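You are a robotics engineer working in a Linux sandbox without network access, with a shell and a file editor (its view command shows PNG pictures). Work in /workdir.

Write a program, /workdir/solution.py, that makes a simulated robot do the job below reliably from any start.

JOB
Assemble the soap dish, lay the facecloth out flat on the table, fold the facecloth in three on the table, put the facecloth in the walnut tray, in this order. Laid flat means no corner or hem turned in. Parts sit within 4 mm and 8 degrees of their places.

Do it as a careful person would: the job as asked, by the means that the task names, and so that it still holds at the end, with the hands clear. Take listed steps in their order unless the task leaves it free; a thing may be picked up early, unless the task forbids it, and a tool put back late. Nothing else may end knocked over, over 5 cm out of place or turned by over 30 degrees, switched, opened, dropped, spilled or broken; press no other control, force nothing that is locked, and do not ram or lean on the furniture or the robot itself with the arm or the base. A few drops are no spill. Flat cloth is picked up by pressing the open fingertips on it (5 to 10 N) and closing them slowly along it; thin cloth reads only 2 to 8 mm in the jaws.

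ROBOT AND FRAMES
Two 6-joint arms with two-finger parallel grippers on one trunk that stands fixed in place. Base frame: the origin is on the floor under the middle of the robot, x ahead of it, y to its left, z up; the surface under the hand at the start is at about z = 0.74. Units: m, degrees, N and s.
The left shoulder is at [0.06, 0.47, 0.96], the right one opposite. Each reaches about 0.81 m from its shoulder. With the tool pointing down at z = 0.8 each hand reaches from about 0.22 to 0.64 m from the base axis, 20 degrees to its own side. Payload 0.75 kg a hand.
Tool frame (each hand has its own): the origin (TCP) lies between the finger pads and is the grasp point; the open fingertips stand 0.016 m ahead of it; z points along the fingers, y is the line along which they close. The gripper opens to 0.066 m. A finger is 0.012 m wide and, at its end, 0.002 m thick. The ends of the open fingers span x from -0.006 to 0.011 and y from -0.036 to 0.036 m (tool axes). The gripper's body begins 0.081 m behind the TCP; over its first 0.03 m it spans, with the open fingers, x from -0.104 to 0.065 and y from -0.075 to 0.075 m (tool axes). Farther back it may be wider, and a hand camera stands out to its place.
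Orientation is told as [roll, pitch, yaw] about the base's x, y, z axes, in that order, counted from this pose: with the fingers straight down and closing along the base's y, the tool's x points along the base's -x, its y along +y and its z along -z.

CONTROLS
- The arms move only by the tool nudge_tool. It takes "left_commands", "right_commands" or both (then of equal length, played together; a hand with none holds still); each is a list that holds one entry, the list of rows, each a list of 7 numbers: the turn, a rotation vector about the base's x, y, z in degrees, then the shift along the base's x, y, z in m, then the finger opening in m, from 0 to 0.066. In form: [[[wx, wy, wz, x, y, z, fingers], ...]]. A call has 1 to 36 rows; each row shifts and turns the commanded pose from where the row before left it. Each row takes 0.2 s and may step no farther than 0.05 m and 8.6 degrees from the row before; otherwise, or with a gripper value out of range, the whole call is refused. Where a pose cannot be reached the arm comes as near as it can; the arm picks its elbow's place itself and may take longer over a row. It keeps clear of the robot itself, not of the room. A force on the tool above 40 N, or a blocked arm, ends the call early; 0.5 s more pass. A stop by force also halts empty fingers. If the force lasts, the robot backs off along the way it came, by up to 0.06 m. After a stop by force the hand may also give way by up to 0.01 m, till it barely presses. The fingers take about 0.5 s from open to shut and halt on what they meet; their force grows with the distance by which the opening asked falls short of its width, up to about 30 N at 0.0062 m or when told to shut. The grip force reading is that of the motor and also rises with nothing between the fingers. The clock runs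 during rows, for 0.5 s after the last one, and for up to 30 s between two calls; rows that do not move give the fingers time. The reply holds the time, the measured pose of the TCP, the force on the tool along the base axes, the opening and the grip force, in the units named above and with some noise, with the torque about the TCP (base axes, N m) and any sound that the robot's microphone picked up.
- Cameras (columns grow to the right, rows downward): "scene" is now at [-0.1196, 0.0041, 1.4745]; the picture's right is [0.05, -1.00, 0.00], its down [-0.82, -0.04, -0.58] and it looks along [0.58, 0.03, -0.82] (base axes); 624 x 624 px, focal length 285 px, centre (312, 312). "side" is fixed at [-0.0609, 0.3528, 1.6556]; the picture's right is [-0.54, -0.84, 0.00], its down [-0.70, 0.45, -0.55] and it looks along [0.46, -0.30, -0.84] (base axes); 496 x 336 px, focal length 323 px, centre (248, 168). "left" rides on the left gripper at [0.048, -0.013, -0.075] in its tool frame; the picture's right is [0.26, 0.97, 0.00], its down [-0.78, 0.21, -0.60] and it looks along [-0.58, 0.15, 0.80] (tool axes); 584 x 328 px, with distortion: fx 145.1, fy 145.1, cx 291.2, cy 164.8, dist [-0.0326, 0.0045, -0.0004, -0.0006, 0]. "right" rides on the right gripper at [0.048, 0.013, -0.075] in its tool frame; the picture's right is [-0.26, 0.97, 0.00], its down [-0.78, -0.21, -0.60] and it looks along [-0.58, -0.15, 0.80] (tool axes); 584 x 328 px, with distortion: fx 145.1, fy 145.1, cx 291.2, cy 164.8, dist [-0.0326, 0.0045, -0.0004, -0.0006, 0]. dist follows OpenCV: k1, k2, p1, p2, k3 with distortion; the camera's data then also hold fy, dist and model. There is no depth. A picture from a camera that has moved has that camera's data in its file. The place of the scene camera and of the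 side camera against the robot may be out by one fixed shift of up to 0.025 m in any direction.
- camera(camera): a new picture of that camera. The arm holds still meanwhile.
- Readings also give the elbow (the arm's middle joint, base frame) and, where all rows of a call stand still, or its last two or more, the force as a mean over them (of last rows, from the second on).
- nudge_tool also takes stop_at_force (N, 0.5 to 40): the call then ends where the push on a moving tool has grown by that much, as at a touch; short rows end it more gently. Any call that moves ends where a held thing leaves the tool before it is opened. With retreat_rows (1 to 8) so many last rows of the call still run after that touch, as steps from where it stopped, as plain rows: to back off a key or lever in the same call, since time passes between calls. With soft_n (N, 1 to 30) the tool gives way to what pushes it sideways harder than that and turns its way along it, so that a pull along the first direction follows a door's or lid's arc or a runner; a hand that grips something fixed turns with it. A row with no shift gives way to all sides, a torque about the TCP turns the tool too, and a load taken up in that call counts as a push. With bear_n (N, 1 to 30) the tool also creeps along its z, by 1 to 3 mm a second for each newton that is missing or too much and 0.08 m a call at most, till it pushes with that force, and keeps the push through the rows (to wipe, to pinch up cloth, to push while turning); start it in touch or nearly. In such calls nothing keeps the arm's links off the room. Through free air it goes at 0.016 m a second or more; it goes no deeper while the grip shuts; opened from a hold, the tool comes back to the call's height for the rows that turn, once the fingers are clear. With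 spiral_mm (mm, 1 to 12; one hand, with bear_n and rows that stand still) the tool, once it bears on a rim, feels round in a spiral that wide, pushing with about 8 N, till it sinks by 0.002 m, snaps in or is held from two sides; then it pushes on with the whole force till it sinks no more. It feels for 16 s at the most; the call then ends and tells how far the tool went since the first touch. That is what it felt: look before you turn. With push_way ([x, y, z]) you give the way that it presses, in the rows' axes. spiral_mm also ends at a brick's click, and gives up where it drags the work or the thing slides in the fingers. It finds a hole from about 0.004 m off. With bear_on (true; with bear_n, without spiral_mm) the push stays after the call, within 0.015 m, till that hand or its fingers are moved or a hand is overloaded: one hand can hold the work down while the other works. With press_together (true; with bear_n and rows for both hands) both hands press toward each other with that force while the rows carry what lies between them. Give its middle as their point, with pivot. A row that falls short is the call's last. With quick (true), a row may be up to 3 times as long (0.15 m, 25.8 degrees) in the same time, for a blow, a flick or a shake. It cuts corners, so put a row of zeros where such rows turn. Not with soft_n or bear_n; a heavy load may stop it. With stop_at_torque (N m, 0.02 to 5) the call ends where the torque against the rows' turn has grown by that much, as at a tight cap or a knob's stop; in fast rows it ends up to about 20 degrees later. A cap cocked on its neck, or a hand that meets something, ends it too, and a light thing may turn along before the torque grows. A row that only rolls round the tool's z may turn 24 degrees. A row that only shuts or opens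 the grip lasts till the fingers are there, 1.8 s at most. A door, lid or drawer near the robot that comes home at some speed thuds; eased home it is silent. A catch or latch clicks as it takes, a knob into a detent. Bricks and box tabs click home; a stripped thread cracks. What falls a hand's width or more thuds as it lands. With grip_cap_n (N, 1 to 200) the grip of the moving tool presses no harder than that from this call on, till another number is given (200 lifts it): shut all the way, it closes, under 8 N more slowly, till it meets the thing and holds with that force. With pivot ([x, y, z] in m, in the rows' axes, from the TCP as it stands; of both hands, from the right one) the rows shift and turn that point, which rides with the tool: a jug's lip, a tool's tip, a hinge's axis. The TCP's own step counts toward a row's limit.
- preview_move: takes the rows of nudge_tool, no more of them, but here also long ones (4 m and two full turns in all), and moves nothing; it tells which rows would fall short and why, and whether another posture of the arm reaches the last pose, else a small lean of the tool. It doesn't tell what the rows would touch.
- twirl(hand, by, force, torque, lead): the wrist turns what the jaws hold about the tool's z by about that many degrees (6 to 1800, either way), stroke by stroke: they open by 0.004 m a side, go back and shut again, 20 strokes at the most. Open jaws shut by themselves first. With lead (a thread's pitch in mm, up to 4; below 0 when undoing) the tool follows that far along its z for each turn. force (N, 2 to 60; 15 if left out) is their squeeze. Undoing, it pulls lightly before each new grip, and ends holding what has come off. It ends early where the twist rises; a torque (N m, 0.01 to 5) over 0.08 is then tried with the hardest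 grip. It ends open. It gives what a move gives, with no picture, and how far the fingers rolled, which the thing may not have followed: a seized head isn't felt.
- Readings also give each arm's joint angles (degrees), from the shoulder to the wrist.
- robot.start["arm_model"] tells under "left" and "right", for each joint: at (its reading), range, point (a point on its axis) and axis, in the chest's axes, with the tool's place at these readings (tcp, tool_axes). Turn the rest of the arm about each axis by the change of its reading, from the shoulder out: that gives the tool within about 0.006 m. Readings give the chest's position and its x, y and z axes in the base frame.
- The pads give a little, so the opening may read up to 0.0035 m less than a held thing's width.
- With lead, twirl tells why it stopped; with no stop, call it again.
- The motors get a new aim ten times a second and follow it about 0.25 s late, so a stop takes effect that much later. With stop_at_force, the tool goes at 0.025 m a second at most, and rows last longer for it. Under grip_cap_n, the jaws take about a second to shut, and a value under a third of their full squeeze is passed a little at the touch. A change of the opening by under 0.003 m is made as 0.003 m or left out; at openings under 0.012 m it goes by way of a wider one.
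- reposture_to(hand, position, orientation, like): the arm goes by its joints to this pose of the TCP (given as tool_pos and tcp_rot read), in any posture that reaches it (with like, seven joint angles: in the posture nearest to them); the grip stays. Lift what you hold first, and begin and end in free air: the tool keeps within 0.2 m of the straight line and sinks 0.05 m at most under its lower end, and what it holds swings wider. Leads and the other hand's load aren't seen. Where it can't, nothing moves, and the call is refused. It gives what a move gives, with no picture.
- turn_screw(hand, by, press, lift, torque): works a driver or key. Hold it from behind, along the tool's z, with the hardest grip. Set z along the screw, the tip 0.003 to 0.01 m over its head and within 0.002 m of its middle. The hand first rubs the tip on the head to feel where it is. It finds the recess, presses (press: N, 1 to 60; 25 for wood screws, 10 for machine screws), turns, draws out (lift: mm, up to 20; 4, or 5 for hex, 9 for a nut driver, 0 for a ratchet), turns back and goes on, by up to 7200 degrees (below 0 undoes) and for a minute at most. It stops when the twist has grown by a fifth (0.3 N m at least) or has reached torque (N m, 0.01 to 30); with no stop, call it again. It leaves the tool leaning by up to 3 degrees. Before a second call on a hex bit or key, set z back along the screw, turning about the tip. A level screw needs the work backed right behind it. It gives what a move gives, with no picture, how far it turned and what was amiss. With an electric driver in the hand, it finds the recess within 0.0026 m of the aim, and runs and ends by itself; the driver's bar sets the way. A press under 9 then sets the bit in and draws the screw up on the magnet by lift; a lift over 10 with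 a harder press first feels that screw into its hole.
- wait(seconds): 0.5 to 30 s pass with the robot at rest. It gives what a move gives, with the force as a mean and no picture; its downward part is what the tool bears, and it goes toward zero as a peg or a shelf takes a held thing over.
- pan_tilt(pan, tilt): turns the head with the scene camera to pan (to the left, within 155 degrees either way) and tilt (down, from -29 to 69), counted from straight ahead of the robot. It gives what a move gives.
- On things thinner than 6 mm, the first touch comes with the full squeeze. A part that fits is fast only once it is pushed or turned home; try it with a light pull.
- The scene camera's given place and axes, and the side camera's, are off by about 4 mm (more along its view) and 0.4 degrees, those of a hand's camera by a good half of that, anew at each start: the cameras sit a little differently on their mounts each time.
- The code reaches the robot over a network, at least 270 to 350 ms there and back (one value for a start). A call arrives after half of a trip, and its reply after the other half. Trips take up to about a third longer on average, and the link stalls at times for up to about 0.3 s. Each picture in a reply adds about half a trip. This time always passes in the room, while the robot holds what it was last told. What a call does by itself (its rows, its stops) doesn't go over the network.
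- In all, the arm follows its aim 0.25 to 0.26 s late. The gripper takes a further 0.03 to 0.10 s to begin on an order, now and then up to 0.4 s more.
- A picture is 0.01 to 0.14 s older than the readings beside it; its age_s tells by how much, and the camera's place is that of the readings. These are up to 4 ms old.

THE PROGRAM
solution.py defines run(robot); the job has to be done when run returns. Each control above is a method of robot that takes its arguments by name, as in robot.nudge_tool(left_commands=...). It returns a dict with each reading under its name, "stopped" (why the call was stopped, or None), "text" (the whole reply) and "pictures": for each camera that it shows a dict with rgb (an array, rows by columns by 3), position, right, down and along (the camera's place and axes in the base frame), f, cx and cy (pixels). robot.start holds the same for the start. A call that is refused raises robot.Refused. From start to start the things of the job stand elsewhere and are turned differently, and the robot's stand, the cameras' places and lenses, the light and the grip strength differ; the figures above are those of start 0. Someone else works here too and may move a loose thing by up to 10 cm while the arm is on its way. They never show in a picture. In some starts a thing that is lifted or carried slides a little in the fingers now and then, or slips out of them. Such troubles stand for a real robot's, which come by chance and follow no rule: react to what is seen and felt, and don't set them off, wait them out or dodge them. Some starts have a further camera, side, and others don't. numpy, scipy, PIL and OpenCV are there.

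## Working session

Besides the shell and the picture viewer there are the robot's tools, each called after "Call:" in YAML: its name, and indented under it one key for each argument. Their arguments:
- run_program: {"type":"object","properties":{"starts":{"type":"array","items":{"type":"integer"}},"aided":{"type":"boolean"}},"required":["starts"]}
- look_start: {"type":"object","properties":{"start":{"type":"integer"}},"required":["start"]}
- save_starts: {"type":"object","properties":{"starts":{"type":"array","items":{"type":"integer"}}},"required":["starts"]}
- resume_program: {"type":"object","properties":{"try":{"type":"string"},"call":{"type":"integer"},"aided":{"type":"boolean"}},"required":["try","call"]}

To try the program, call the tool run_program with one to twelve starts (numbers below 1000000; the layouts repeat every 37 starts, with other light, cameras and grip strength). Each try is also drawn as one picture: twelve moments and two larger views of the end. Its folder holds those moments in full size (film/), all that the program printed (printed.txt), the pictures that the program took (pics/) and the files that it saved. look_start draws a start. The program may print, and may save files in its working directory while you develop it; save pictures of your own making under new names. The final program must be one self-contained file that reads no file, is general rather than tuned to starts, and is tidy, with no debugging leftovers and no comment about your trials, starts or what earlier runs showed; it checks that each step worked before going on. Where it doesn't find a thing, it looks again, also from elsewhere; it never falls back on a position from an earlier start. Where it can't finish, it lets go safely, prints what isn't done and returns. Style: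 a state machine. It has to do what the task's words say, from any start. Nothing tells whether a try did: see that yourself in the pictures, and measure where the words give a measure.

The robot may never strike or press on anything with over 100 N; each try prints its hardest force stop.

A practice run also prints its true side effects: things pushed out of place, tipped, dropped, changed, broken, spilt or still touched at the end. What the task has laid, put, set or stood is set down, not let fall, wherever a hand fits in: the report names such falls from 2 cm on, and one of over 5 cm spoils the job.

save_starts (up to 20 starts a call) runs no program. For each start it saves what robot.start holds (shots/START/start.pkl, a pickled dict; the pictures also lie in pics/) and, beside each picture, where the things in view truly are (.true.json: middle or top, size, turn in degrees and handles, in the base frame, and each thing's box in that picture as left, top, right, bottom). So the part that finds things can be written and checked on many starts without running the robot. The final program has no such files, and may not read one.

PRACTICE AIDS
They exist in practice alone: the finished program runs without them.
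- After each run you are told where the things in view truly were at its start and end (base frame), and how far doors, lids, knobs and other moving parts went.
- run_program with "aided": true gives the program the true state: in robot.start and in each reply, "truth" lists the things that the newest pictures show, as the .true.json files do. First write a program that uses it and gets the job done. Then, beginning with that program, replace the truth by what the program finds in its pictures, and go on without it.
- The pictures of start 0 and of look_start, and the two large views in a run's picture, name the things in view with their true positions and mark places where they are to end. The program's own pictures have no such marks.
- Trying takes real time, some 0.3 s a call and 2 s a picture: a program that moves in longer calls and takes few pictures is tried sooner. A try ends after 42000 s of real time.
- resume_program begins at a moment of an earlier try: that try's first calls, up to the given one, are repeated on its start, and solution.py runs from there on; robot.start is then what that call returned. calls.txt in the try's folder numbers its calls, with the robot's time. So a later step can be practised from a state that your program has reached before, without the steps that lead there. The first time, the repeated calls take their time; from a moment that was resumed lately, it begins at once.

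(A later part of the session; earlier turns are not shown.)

Call:
run_program:
  starts: [0,1,2,3,4,5,6,8,11,18,34,36]
  aided: true

```text
start 0: the program ran to its end; ended at 191 s after 109 calls; force stops 0; side effects: none; picture: runs/081_start0/film.png
truly, at the start (base frame, m): china soap dish middle [0.283, 0.198, 0.755], turned -1.0 degrees; bamboo soap rack middle [0.284, 0.298, 0.756], turned -1.0 degrees; pink rose soap middle [0.285, 0.386, 0.758], turned -1.0 degrees; facecloth middle [0.536, 0.316, 0.757], its own corners [[0.64, 0.279, 0.753], [0.553, 0.354, 0.742], [0.555, 0.388, 0.756], [0.485, 0.198, 0.743]], 35% lying open; table top [0.588, -0.128, 0.74], turned 90.0 degrees; walnut tray top [0.416, -0.32, 0.746], turned 74.0 degrees; grey soap tray middle [0.284, 0.286, 0.746], turned -91.0 degrees; walnut tray middle [0.416, -0.32, 0.753], turned -106.0 degrees
truly, at the end (base frame, m): china soap dish middle [0.284, 0.2, 0.755], turned 1.0 degrees; bamboo soap rack middle [0.283, 0.199, 0.762], turned 1.0 degrees; pink rose soap middle [0.288, 0.331, 0.758], turned -4.0 degrees; facecloth middle [0.536, 0.316, 0.757], its own corners [[0.64, 0.279, 0.753], [0.553, 0.354, 0.742], [0.555, 0.388, 0.756], [0.485, 0.198, 0.743]], 35% lying open; table top [0.588, -0.128, 0.74], turned 90.0 degrees; walnut tray top [0.416, -0.32, 0.746], turned 74.0 degrees; grey soap tray middle [0.284, 0.285, 0.746], turned -91.0 degrees
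   after dish [0.283, 0.198, 0.755] y-1.0 t0 | rack [0.287, 0.299, 0.756] y36.0 t180 | soap [0.284, 0.388, 0.758] y1.0 t0 |
   mess ('rack', 0, 0, 0, 0.002) dish [0.283, 0.198, 0.755] y-1.0 t0 | rack [0.284, 0.301, 0.756] y-1.0 t180 | soap [0.284, 0.388, 0.758] y1.0 t0 |
spoilt at call 45
   after dish [0.283, 0.197, 0.755] y-1.0 t0 | rack [0.287, 0.297, 0.756] y37.0 t0 | soap [0.284, 0.388, 0.758] y1.0 t0 |
assemble p11 c68  TURN SWING40
assemble p16 c100  put rack
   rack is in dish [0.284, 0.2, 0.755] y1.0 t0 | rack [0.283, 0.199, 0.762] y1.0 t0 | soap [0.288, 0.331, 0.758] y-4.0 t0 |

start 1: the program ran to its end; ended at 199 s after 106 calls; force stops 0; side effects: none; picture: runs/081_start1/film.png
truly, at the start (base frame, m): china soap dish middle [0.271, 0.165, 0.755], turned 0.0 degrees; bamboo soap rack middle [0.271, 0.265, 0.756], turned 0.0 degrees; pink rose soap middle [0.27, 0.353, 0.758], turned 0.0 degrees; facecloth middle [0.524, 0.217, 0.757], its own corners [[0.64, 0.216, 0.746], [0.529, 0.264, 0.743], [0.527, 0.277, 0.759], [0.442, 0.08, 0.743]], 35% lying open; table top [0.588, -0.178, 0.74], turned 90.0 degrees; walnut tray top [0.386, -0.408, 0.746], turned 92.0 degrees; grey soap tray middle [0.271, 0.253, 0.746], turned -90.0 degrees
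truly, at the end (base frame, m): china soap dish middle [0.271, 0.162, 0.755], turned 1.0 degrees; bamboo soap rack middle [0.271, 0.163, 0.762], turned 1.0 degrees; pink rose soap middle [0.267, 0.358, 0.758], turned 4.0 degrees; facecloth middle [0.524, 0.217, 0.757], its own corners [[0.64, 0.216, 0.746], [0.529, 0.264, 0.743], [0.525, 0.278, 0.761], [0.442, 0.08, 0.743]], 36% lying open; table top [0.588, -0.178, 0.74], turned 90.0 degrees; walnut tray top [0.386, -0.408, 0.746], turned 92.0 degrees; grey soap tray middle [0.271, 0.253, 0.746], turned -90.0 degrees; walnut tray middle [0.386, -0.408, 0.753], turned -88.0 degrees
   after dish [0.271, 0.165, 0.755] y0.0 t0 | rack [0.272, 0.265, 0.756] y37.0 t180 | soap [0.269, 0.356, 0.758] y2.0 t0 |
   mess ('rack', 0, 0.015, 8, 0.002) dish [0.271, 0.165, 0.755] y0.0 t0 | rack [0.27, 0.28, 0.756] y8.0 t180 | soap [0.269, 0.356, 0.758] y2.0 t0 |
spoilt at call 45
   after dish [0.271, 0.165, 0.755] y0.0 t0 | rack [0.272, 0.267, 0.756] y38.0 t0 | soap [0.267, 0.358, 0.758] y4.0 t0 |
assemble p11 c68  TURN SWING39
assemble p16 c100  put rack
   rack is in dish [0.271, 0.162, 0.755] y1.0 t0 | rack [0.271, 0.163, 0.762] y1.0 t0 | soap [0.267, 0.358, 0.758] y4.0 t0 |

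start 2: the program ran to its end; ended at 267 s after 166 calls; force stops 2, the hardest at 61 N; side effects: none; picture: runs/081_start2/film.png
truly, at the start (base frame, m): china soap dish middle [0.286, 0.238, 0.755], turned 2.0 degrees; bamboo soap rack middle [0.3, 0.353, 0.756], turned -173.0 degrees; pink rose soap middle [0.28, 0.426, 0.758], turned 2.0 degrees; facecloth middle [0.541, 0.34, 0.758], its own corners [[0.65, 0.362, 0.763], [0.539, 0.389, 0.743], [0.528, 0.413, 0.768], [0.479, 0.19, 0.743]], 36% lying open; table top [0.588, -0.129, 0.74], turned 90.0 degrees; walnut tray top [0.387, -0.327, 0.746], turned 83.0 degrees; grey soap tray middle [0.283, 0.326, 0.746], turned -88.0 degrees; walnut tray middle [0.387, -0.327, 0.753], turned -97.0 degrees
truly, at the end (base frame, m): china soap dish middle [0.288, 0.265, 0.755], turned 1.0 degrees; bamboo soap rack middle [0.288, 0.264, 0.762], turned -179.0 degrees; pink rose soap middle [0.281, 0.425, 0.758], turned 2.0 degrees; facecloth middle [0.541, 0.34, 0.758], its own corners [[0.65, 0.362, 0.763], [0.539, 0.389, 0.743], [0.527, 0.413, 0.768], [0.479, 0.19, 0.743]], 36% lying open; table top [0.588, -0.129, 0.74], turned 90.0 degrees; walnut tray top [0.387, -0.327, 0.746], turned 83.0 degrees; grey soap tray middle [0.283, 0.325, 0.746], turned -88.0 degrees
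   after dish [0.289, 0.268, 0.755] y2.0 t0 | rack [0.286, 0.356, 0.769] y-142.0 t166 | soap [0.281, 0.426, 0.758] y2.0 t0 |
   mess ('dish', 0, 0, 0, 0.008) dish [0.289, 0.268, 0.755] y2.0 t0 | rack [0.287, 0.269, 0.762] y-178.0 t180 | soap [0.281, 0.426, 0.758] y2.0 t0 |
spoilt at call 48
   after dish [0.288, 0.27, 0.755] y1.0 t0 | rack [0.281, 0.357, 0.756] y-178.0 t180 | soap [0.281, 0.426, 0.758] y2.0 t0 |
assemble p12 c73  TURN
   after dish [0.288, 0.27, 0.755] y1.0 t0 | rack [0.279, 0.354, 0.772] y-142.0 t27 | soap [0.281, 0.425, 0.758] y2.0 t0 |
assemble p19 c93  TURN SWING40
assemble p23 c128  put rack
assemble p33 c160  put rack
   rack is in dish [0.288, 0.265, 0.755] y1.0 t0 | rack [0.288, 0.264, 0.762] y-179.0 t0 | soap [0.281, 0.425, 0.758] y2.0 t0 |

start 3: the program ran to its end; ended at 215 s after 121 calls; force stops 0; side effects: none; picture: runs/081_start3/film.png
truly, at the start (base frame, m): china soap dish middle [0.289, 0.099, 0.755], turned 3.0 degrees; bamboo soap rack middle [0.283, 0.199, 0.756], turned 3.0 degrees; pink rose soap middle [0.278, 0.287, 0.758], turned 3.0 degrees; facecloth middle [0.533, 0.24, 0.757], its own corners [[0.652, 0.215, 0.747], [0.547, 0.288, 0.743], [0.497, 0.37, 0.764], [0.451, 0.122, 0.743]], 38% lying open; table top [0.588, -0.229, 0.74], turned 90.0 degrees; walnut tray top [0.397, -0.441, 0.746], turned 69.0 degrees; grey soap tray middle [0.284, 0.187, 0.746], turned -87.0 degrees
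truly, at the end (base frame, m): china soap dish middle [0.289, 0.096, 0.755], turned 3.0 degrees; bamboo soap rack middle [0.287, 0.096, 0.762], turned 4.0 degrees; pink rose soap middle [0.267, 0.209, 0.758], turned 7.0 degrees; facecloth middle [0.533, 0.24, 0.757], its own corners [[0.652, 0.215, 0.747], [0.547, 0.288, 0.743], [0.497, 0.37, 0.764], [0.451, 0.122, 0.743]], 38% lying open; table top [0.588, -0.229, 0.74], turned 90.0 degrees; walnut tray top [0.397, -0.441, 0.746], turned 69.0 degrees; grey soap tray middle [0.284, 0.187, 0.746], turned -87.0 degrees; walnut tray middle [0.397, -0.441, 0.753], turned -111.0 degrees
   after dish [0.289, 0.099, 0.755] y3.0 t0 | rack [0.287, 0.201, 0.756] y37.0 t180 | soap [0.276, 0.29, 0.758] y4.0 t0 |
   mess ('dish', 0, 0.008, 3, 0.02) dish [0.289, 0.099, 0.755] y3.0 t0 | rack [0.289, 0.106, 0.774] y6.0 t180 | soap [0.276, 0.29, 0.758] y4.0 t0 |
spoilt at call 45
   after dish [0.289, 0.099, 0.755] y3.0 t0 | rack [0.284, 0.201, 0.756] y37.0 t0 | soap [0.276, 0.29, 0.758] y4.0 t0 |
assemble p11 c65  TURN SWING40
assemble p15 c112  put rack
   rack is in dish [0.289, 0.096, 0.755] y3.0 t0 | rack [0.287, 0.096, 0.762] y4.0 t0 | soap [0.267, 0.209, 0.758] y7.0 t0 |

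start 4: the program ran to its end; ended at 190 s after 106 calls; force stops 0; side effects: none; picture: runs/081_start4/film.png
truly, at the start (base frame, m): china soap dish middle [0.298, 0.232, 0.755], turned -4.0 degrees; bamboo soap rack middle [0.305, 0.331, 0.756], turned -4.0 degrees; pink rose soap middle [0.311, 0.419, 0.758], turned -4.0 degrees; facecloth middle [0.539, 0.309, 0.757], its own corners [[0.655, 0.307, 0.746], [0.544, 0.357, 0.743], [0.537, 0.38, 0.762], [0.458, 0.172, 0.744]], 36% lying open; table top [0.588, -0.129, 0.74], turned 90.0 degrees; walnut tray top [0.412, -0.357, 0.746], turned 89.0 degrees; grey soap tray middle [0.304, 0.319, 0.746], turned -94.0 degrees; walnut tray middle [0.412, -0.357, 0.753], turned -91.0 degrees
truly, at the end (base frame, m): china soap dish middle [0.298, 0.229, 0.755], turned -4.0 degrees; bamboo soap rack middle [0.298, 0.23, 0.762], turned -4.0 degrees; pink rose soap middle [0.309, 0.424, 0.758], turned -3.0 degrees; facecloth middle [0.537, 0.31, 0.756], its own corners [[0.655, 0.307, 0.746], [0.544, 0.357, 0.743], [0.465, 0.435, 0.743], [0.456, 0.172, 0.744]], 41% lying open; table top [0.588, -0.129, 0.74], turned 90.0 degrees; walnut tray top [0.412, -0.357, 0.746], turned 89.0 degrees; grey soap tray middle [0.304, 0.319, 0.746], turned -94.0 degrees
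   after dish [0.298, 0.232, 0.755] y-4.0 t0 | rack [0.309, 0.331, 0.756] y38.0 t180 | soap [0.309, 0.423, 0.758] y-4.0 t0 |
   mess ('dish', 0, -0.13, 20, 0.0) dish [0.298, 0.232, 0.755] y-4.0 t0 | rack [0.299, 0.101, 0.75] y17.0 t180 | soap [0.309, 0.423, 0.758] y-4.0 t0 |
spoilt at call 45
   after dish [0.298, 0.231, 0.755] y-4.0 t0 | rack [0.305, 0.33, 0.756] y37.0 t0 | soap [0.309, 0.424, 0.758] y-3.0 t0 |
assemble p11 c68  TURN SWING39
assemble p16 c100  put rack
   rack is in dish [0.298, 0.229, 0.755] y-4.0 t0 | rack [0.298, 0.23, 0.762] y-4.0 t0 | soap [0.309, 0.424, 0.758] y-3.0 t0 |

start 5: the program ran to its end; ended at 225 s after 131 calls; force stops 0; side effects: none; picture: runs/081_start5/film.png
truly, at the start (base frame, m): china soap dish middle [0.304, 0.111, 0.755], turned 2.0 degrees; bamboo soap rack middle [0.3, 0.211, 0.756], turned 2.0 degrees; pink rose soap middle [0.297, 0.299, 0.758], turned 2.0 degrees; facecloth middle [0.521, 0.145, 0.757], its own corners [[0.62, 0.116, 0.771], [0.537, 0.179, 0.742], [0.547, 0.207, 0.762], [0.458, 0.026, 0.743]], 34% lying open; table top [0.588, -0.229, 0.74], turned 90.0 degrees; walnut tray top [0.384, -0.415, 0.746], turned 85.0 degrees; grey soap tray middle [0.3, 0.199, 0.746], turned -88.0 degrees; walnut tray middle [0.384, -0.415, 0.753], turned -95.0 degrees
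truly, at the end (base frame, m): china soap dish middle [0.304, 0.108, 0.755], turned 3.0 degrees; bamboo soap rack middle [0.303, 0.109, 0.762], turned 3.0 degrees; pink rose soap middle [0.294, 0.306, 0.758], turned 5.0 degrees; facecloth middle [0.521, 0.145, 0.757], its own corners [[0.62, 0.116, 0.771], [0.537, 0.179, 0.742], [0.547, 0.207, 0.762], [0.458, 0.026, 0.743]], 34% lying open; table top [0.588, -0.229, 0.74], turned 90.0 degrees; walnut tray top [0.384, -0.415, 0.746], turned 85.0 degrees; grey soap tray middle [0.3, 0.199, 0.746], turned -88.0 degrees; walnut tray middle [0.384, -0.415, 0.753], turned -95.0 degrees
   after dish [0.304, 0.111, 0.755] y2.0 t0 | rack [0.306, 0.214, 0.756] y37.0 t180 | soap [0.295, 0.302, 0.758] y3.0 t0 |
   mess ('soap', 0, -0.056, 0, 0.002) dish [0.304, 0.111, 0.755] y2.0 t0 | rack [0.293, 0.244, 0.756] y2.0 t180 | soap [0.294, 0.306, 0.758] y5.0 t0 |
spoilt at call 45
   after dish [0.304, 0.111, 0.755] y2.0 t0 | rack [0.299, 0.207, 0.756] y2.0 t180 | soap [0.294, 0.306, 0.758] y5.0 t0 |
assemble p11 c73  TURN
   after dish [0.304, 0.111, 0.755] y2.0 t0 | rack [0.301, 0.212, 0.756] y37.0 t0 | soap [0.294, 0.306, 0.758] y5.0 t0 |
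assemble p19 c93  TURN SWING39
assemble p23 c125  put rack
   rack is in dish [0.304, 0.108, 0.755] y3.0 t0 | rack [0.303, 0.109, 0.762] y3.0 t0 | soap [0.294, 0.306, 0.758] y5.0 t0 |

start 6: the program ran to its end; ended at 243 s after 149 calls; force stops 0; side effects: none; picture: runs/081_start6/film.png
truly, at the start (base frame, m): china soap dish middle [0.294, 0.104, 0.755], turned -7.0 degrees; bamboo soap rack middle [0.307, 0.203, 0.756], turned -7.0 degrees; pink rose soap middle [0.296, 0.29, 0.758], turned 129.0 degrees; facecloth middle [0.548, 0.168, 0.758], its own corners [[0.664, 0.18, 0.746], [0.544, 0.222, 0.743], [0.546, 0.239, 0.763], [0.504, 0.015, 0.743]], 34% lying open; table top [0.588, -0.229, 0.74], turned 90.0 degrees; walnut tray top [0.411, -0.438, 0.746], turned 76.0 degrees; grey soap tray middle [0.305, 0.192, 0.746], turned -97.0 degrees; walnut tray middle [0.411, -0.438, 0.753], turned -104.0 degrees
truly, at the end (base frame, m): china soap dish middle [0.292, 0.098, 0.755], turned -6.0 degrees; bamboo soap rack middle [0.293, 0.097, 0.762], turned -6.0 degrees; pink rose soap middle [0.296, 0.29, 0.758], turned 129.0 degrees; facecloth middle [0.547, 0.168, 0.758], its own corners [[0.664, 0.18, 0.746], [0.544, 0.222, 0.743], [0.542, 0.238, 0.762], [0.504, 0.015, 0.743]], 34% lying open; table top [0.588, -0.229, 0.74], turned 90.0 degrees; walnut tray top [0.411, -0.438, 0.746], turned 76.0 degrees; grey soap tray middle [0.305, 0.191, 0.746], turned -97.0 degrees; walnut tray middle [0.411, -0.438, 0.753], turned -104.0 degrees
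   after dish [0.294, 0.101, 0.755] y-7.0 t0 | rack [0.311, 0.198, 0.756] y39.0 t180 | soap [0.296, 0.29, 0.758] y129.0 t0 |
   mess ('dish', 0.0, 0.075, -8, 0.02) dish [0.294, 0.101, 0.755] y-7.0 t0 | rack [0.293, 0.179, 0.756] y-15.0 t180 | soap [0.296, 0.29, 0.758] y129.0 t0 |
spoilt at call 45
   after dish [0.294, 0.101, 0.755] y-7.0 t0 | rack [0.305, 0.194, 0.756] y-7.0 t180 | soap [0.296, 0.29, 0.758] y129.0 t0 |
assemble p11 c73  TURN
   after dish [0.294, 0.101, 0.755] y-7.0 t0 | rack [0.315, 0.19, 0.756] y-7.0 t180 | soap [0.296, 0.29, 0.758] y129.0 t0 |
assemble p19 c91  TURN SWING40
   after dish [0.293, 0.099, 0.755] y-7.0 t0 | rack [0.312, 0.198, 0.756] y38.0 t0 | soap [0.296, 0.29, 0.758] y129.0 t0 |
assemble p23 c111  TURN SWING40
assemble p27 c143  put rack
   rack is in dish [0.292, 0.098, 0.755] y-6.0 t0 | rack [0.293, 0.097, 0.762] y-6.0 t0 | soap [0.296, 0.29, 0.758] y129.0 t0 |

start 8: the program ran to its end; ended at 205 s after 107 calls; force stops 0; side effects: none; picture: runs/081_start8/film.png
truly, at the start (base frame, m): china soap dish middle [0.255, 0.154, 0.755], turned -5.0 degrees; bamboo soap rack middle [0.263, 0.254, 0.756], turned -5.0 degrees; pink rose soap middle [0.27, 0.342, 0.758], turned -5.0 degrees; facecloth middle [0.506, 0.29, 0.757], its own corners [[0.621, 0.295, 0.744], [0.508, 0.332, 0.743], [0.512, 0.355, 0.762], [0.431, 0.147, 0.743]], 35% lying open; table top [0.538, -0.178, 0.74], turned 90.0 degrees; walnut tray top [0.395, -0.378, 0.746], turned 88.0 degrees; grey soap tray middle [0.262, 0.242, 0.746], turned -95.0 degrees; walnut tray middle [0.395, -0.378, 0.753], turned -92.0 degrees
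truly, at the end (base frame, m): china soap dish middle [0.255, 0.151, 0.755], turned -5.0 degrees; bamboo soap rack middle [0.255, 0.151, 0.762], turned -5.0 degrees; pink rose soap middle [0.266, 0.348, 0.758], turned 0.0 degrees; facecloth middle [0.506, 0.29, 0.757], its own corners [[0.621, 0.295, 0.744], [0.508, 0.332, 0.743], [0.512, 0.355, 0.761], [0.431, 0.147, 0.743]], 35% lying open; table top [0.538, -0.178, 0.74], turned 90.0 degrees; walnut tray top [0.395, -0.378, 0.746], turned 88.0 degrees; grey soap tray middle [0.262, 0.242, 0.746], turned -95.0 degrees
   after dish [0.255, 0.154, 0.755] y-5.0 t0 | rack [0.265, 0.252, 0.756] y38.0 t180 | soap [0.267, 0.347, 0.758] y-1.0 t0 |
   mess ('rack', 0, 0, 80, 0.002) dish [0.255, 0.154, 0.755] y-5.0 t0 | rack [0.263, 0.253, 0.756] y76.0 t180 | soap [0.267, 0.347, 0.758] y-1.0 t0 |
spoilt at call 45
   after dish [0.255, 0.154, 0.755] y-5.0 t0 | rack [0.261, 0.252, 0.756] y38.0 t0 | soap [0.266, 0.348, 0.758] y0.0 t0 |
assemble p11 c69  TURN SWING29
assemble p16 c101  put rack
   rack is in dish [0.255, 0.151, 0.755] y-5.0 t0 | rack [0.255, 0.151, 0.762] y-5.0 t0 | soap [0.266, 0.348, 0.758] y0.0 t0 |

start 11: the program ran to its end; ended at 188 s after 103 calls; force stops 0; side effects: none; picture: runs/081_start11/film.png
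truly, at the start (base frame, m): china soap dish middle [0.293, 0.243, 0.755], turned 2.0 degrees; bamboo soap rack middle [0.333, 0.325, 0.754], turned -2.0 degrees; pink rose soap middle [0.285, 0.431, 0.758], turned 2.0 degrees; facecloth middle [0.588, 0.295, 0.757], its own corners [[0.707, 0.278, 0.743], [0.597, 0.341, 0.743], [0.595, 0.371, 0.762], [0.503, 0.163, 0.743]], 36% lying open; table top [0.588, -0.128, 0.74], turned 90.0 degrees; walnut tray top [0.435, -0.373, 0.746], turned 83.0 degrees; grey soap tray middle [0.289, 0.331, 0.746], turned -88.0 degrees; walnut tray middle [0.435, -0.373, 0.753], turned -97.0 degrees
truly, at the end (base frame, m): china soap dish middle [0.292, 0.245, 0.755], turned 3.0 degrees; bamboo soap rack middle [0.292, 0.244, 0.762], turned 3.0 degrees; pink rose soap middle [0.282, 0.436, 0.758], turned 4.0 degrees; facecloth middle [0.586, 0.296, 0.757], its own corners [[0.707, 0.278, 0.743], [0.597, 0.341, 0.743], [0.546, 0.423, 0.77], [0.503, 0.163, 0.743]], 38% lying open; table top [0.588, -0.128, 0.74], turned 90.0 degrees; walnut tray top [0.435, -0.373, 0.746], turned 83.0 degrees; grey soap tray middle [0.289, 0.331, 0.746], turned -88.0 degrees
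   after dish [0.293, 0.243, 0.755] y2.0 t0 | rack [0.297, 0.35, 0.756] y37.0 t180 | soap [0.283, 0.434, 0.758] y3.0 t0 |
   mess ('dish', 0.01, 0.03, 25, 0.02) dish [0.293, 0.243, 0.755] y2.0 t0 | rack [0.302, 0.273, 0.774] y27.0 t180 | soap [0.283, 0.434, 0.758] y3.0 t0 |
spoilt at call 45
   after dish [0.293, 0.243, 0.755] y2.0 t0 | rack [0.294, 0.348, 0.756] y37.0 t0 | soap [0.282, 0.436, 0.758] y4.0 t0 |
assemble p11 c65  TURN SWING40
assemble p15 c97  put rack
   rack is in dish [0.292, 0.245, 0.755] y3.0 t0 | rack [0.292, 0.244, 0.762] y3.0 t0 | soap [0.282, 0.436, 0.758] y4.0 t0 |

start 18: the program ran to its end; ended at 240 s after 135 calls; force stops 0; side effects: none; picture: runs/081_start18/film.png
truly, at the start (base frame, m): china soap dish middle [0.264, 0.059, 0.755], turned 7.0 degrees; bamboo soap rack middle [0.252, 0.158, 0.756], turned 7.0 degrees; pink rose soap middle [0.241, 0.246, 0.758], turned 7.0 degrees; facecloth middle [0.494, 0.168, 0.757], its own corners [[0.607, 0.157, 0.744], [0.498, 0.213, 0.743], [0.438, 0.293, 0.772], [0.414, 0.03, 0.743]], 38% lying open; table top [0.538, -0.279, 0.74], turned 90.0 degrees; walnut tray top [0.396, -0.516, 0.746], turned 92.0 degrees; grey soap tray middle [0.253, 0.147, 0.746], turned -83.0 degrees
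truly, at the end (base frame, m): china soap dish middle [0.264, 0.057, 0.755], turned 8.0 degrees; bamboo soap rack middle [0.264, 0.056, 0.762], turned 8.0 degrees; pink rose soap middle [0.238, 0.248, 0.758], turned 9.0 degrees; facecloth middle [0.494, 0.168, 0.757], its own corners [[0.607, 0.157, 0.744], [0.498, 0.213, 0.743], [0.438, 0.293, 0.772], [0.414, 0.03, 0.743]], 38% lying open; table top [0.538, -0.279, 0.74], turned 90.0 degrees; walnut tray top [0.396, -0.516, 0.746], turned 92.0 degrees; grey soap tray middle [0.253, 0.146, 0.746], turned -83.0 degrees; walnut tray middle [0.396, -0.516, 0.753], turned -88.0 degrees
   after dish [0.264, 0.059, 0.755] y7.0 t0 | rack [0.254, 0.161, 0.756] y37.0 t180 | soap [0.239, 0.248, 0.758] y8.0 t0 |
   mess ('soap', 0, -0.035, 5, 0.026) dish [0.264, 0.059, 0.755] y7.0 t0 | rack [0.241, 0.207, 0.77] y8.0 t150 | soap [0.239, 0.248, 0.758] y8.0 t0 |
spoilt at call 45
assemble p11 c61  put rack
   after dish [0.264, 0.059, 0.755] y7.0 t0 | rack [0.241, 0.207, 0.77] y8.0 t150 | soap [0.239, 0.248, 0.758] y8.0 t0 |
assemble p16 c77  TURN
   after dish [0.264, 0.059, 0.755] y7.0 t0 | rack [0.254, 0.16, 0.756] y38.0 t0 | soap [0.238, 0.249, 0.758] y9.0 t0 |
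assemble p21 c97  TURN SWING40
assemble p25 c129  put rack
   rack is in dish [0.264, 0.057, 0.755] y8.0 t0 | rack [0.264, 0.056, 0.762] y8.0 t0 | soap [0.238, 0.248, 0.758] y9.0 t0 |

start 34: the program ran to its end; ended at 137 s after 82 calls; force stops 0; side effects: none; picture: runs/081_start34/film.png
truly, at the start (base frame, m): china soap dish middle [0.28, 0.247, 0.755], turned -5.0 degrees; bamboo soap rack middle [0.289, 0.346, 0.756], turned -5.0 degrees; pink rose soap middle [0.265, 0.428, 0.758], turned 177.0 degrees; facecloth middle [0.567, 0.328, 0.757], its own corners [[0.676, 0.285, 0.743], [0.582, 0.365, 0.742], [0.598, 0.399, 0.76], [0.506, 0.216, 0.743]], 35% lying open; table top [0.588, -0.129, 0.74], turned 90.0 degrees; walnut tray top [0.394, -0.366, 0.746], turned 98.0 degrees; grey soap tray middle [0.288, 0.334, 0.746], turned -95.0 degrees; walnut tray middle [0.394, -0.366, 0.753], turned -82.0 degrees
truly, at the end (base frame, m): china soap dish middle [0.279, 0.244, 0.755], turned -5.0 degrees; bamboo soap rack middle [0.278, 0.243, 0.762], turned 175.0 degrees; pink rose soap middle [0.265, 0.428, 0.758], turned 177.0 degrees; facecloth middle [0.567, 0.328, 0.757], its own corners [[0.676, 0.285, 0.743], [0.582, 0.365, 0.742], [0.598, 0.399, 0.76], [0.506, 0.216, 0.743]], 35% lying open; table top [0.588, -0.129, 0.74], turned 90.0 degrees; walnut tray top [0.394, -0.366, 0.746], turned 98.0 degrees; grey soap tray middle [0.288, 0.334, 0.746], turned -95.0 degrees
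   after dish [0.28, 0.247, 0.755] y-5.0 t0 | rack [0.347, 0.34, 0.754] y-6.0 t4 | soap [0.265, 0.428, 0.758] y177.0 t0 |
   mess ('dish', 0.004, 0, 0, 0.02) dish [0.28, 0.247, 0.755] y-5.0 t0 | rack [0.284, 0.247, 0.768] y176.0 t12 | soap [0.265, 0.428, 0.758] y177.0 t0 |
spoilt at call 44
assemble p11 c76  put rack
   rack is in dish [0.279, 0.244, 0.755] y-5.0 t0 | rack [0.278, 0.243, 0.762] y175.0 t0 | soap [0.265, 0.428, 0.758] y177.0 t0 |

start 36: the program ran to its end; ended at 112 s after 78 calls; force stops 0; side effects: none; picture: runs/081_start36/film.png
truly, at the start (base frame, m): china soap dish middle [0.316, 0.133, 0.755], turned 2.0 degrees; bamboo soap rack middle [0.312, 0.233, 0.756], turned 2.0 degrees; pink rose soap middle [0.329, 0.307, 0.758], turned 173.0 degrees; facecloth middle [0.533, 0.188, 0.757], its own corners [[0.643, 0.183, 0.763], [0.55, 0.234, 0.743], [0.548, 0.276, 0.758], [0.451, 0.067, 0.743]], 35% lying open; table top [0.588, -0.228, 0.74], turned 90.0 degrees; walnut tray top [0.4, -0.416, 0.746], turned 99.0 degrees; grey soap tray middle [0.313, 0.221, 0.746], turned -88.0 degrees; walnut tray middle [0.4, -0.416, 0.753], turned -81.0 degrees
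truly, at the end (base frame, m): china soap dish middle [0.316, 0.13, 0.755], turned 2.0 degrees; bamboo soap rack middle [0.316, 0.129, 0.762], turned 2.0 degrees; pink rose soap middle [0.329, 0.307, 0.758], turned 173.0 degrees; facecloth middle [0.532, 0.188, 0.757], its own corners [[0.643, 0.183, 0.763], [0.55, 0.234, 0.743], [0.542, 0.278, 0.759], [0.451, 0.066, 0.743]], 36% lying open; table top [0.588, -0.228, 0.74], turned 90.0 degrees; walnut tray top [0.4, -0.416, 0.746], turned 99.0 degrees; grey soap tray middle [0.313, 0.221, 0.746], turned -88.0 degrees; walnut tray middle [0.4, -0.416, 0.753], turned -81.0 degrees
   after dish [0.316, 0.133, 0.755] y2.0 t0 | rack [0.323, 0.233, 0.756] y1.0 t0 | soap [0.329, 0.307, 0.758] y173.0 t0 |
   mess ('rack', 0.09, 0, 10, 0.01) dish [0.316, 0.133, 0.755] y2.0 t0 | rack [0.414, 0.234, 0.761] y20.0 t13 | soap [0.329, 0.307, 0.758] y173.0 t0 |
spoilt at call 40
assemble p10 c72  put rack
   rack is in dish [0.316, 0.13, 0.755] y2.0 t0 | rack [0.316, 0.129, 0.762] y2.0 t0 | soap [0.329, 0.307, 0.758] y173.0 t0 |
```

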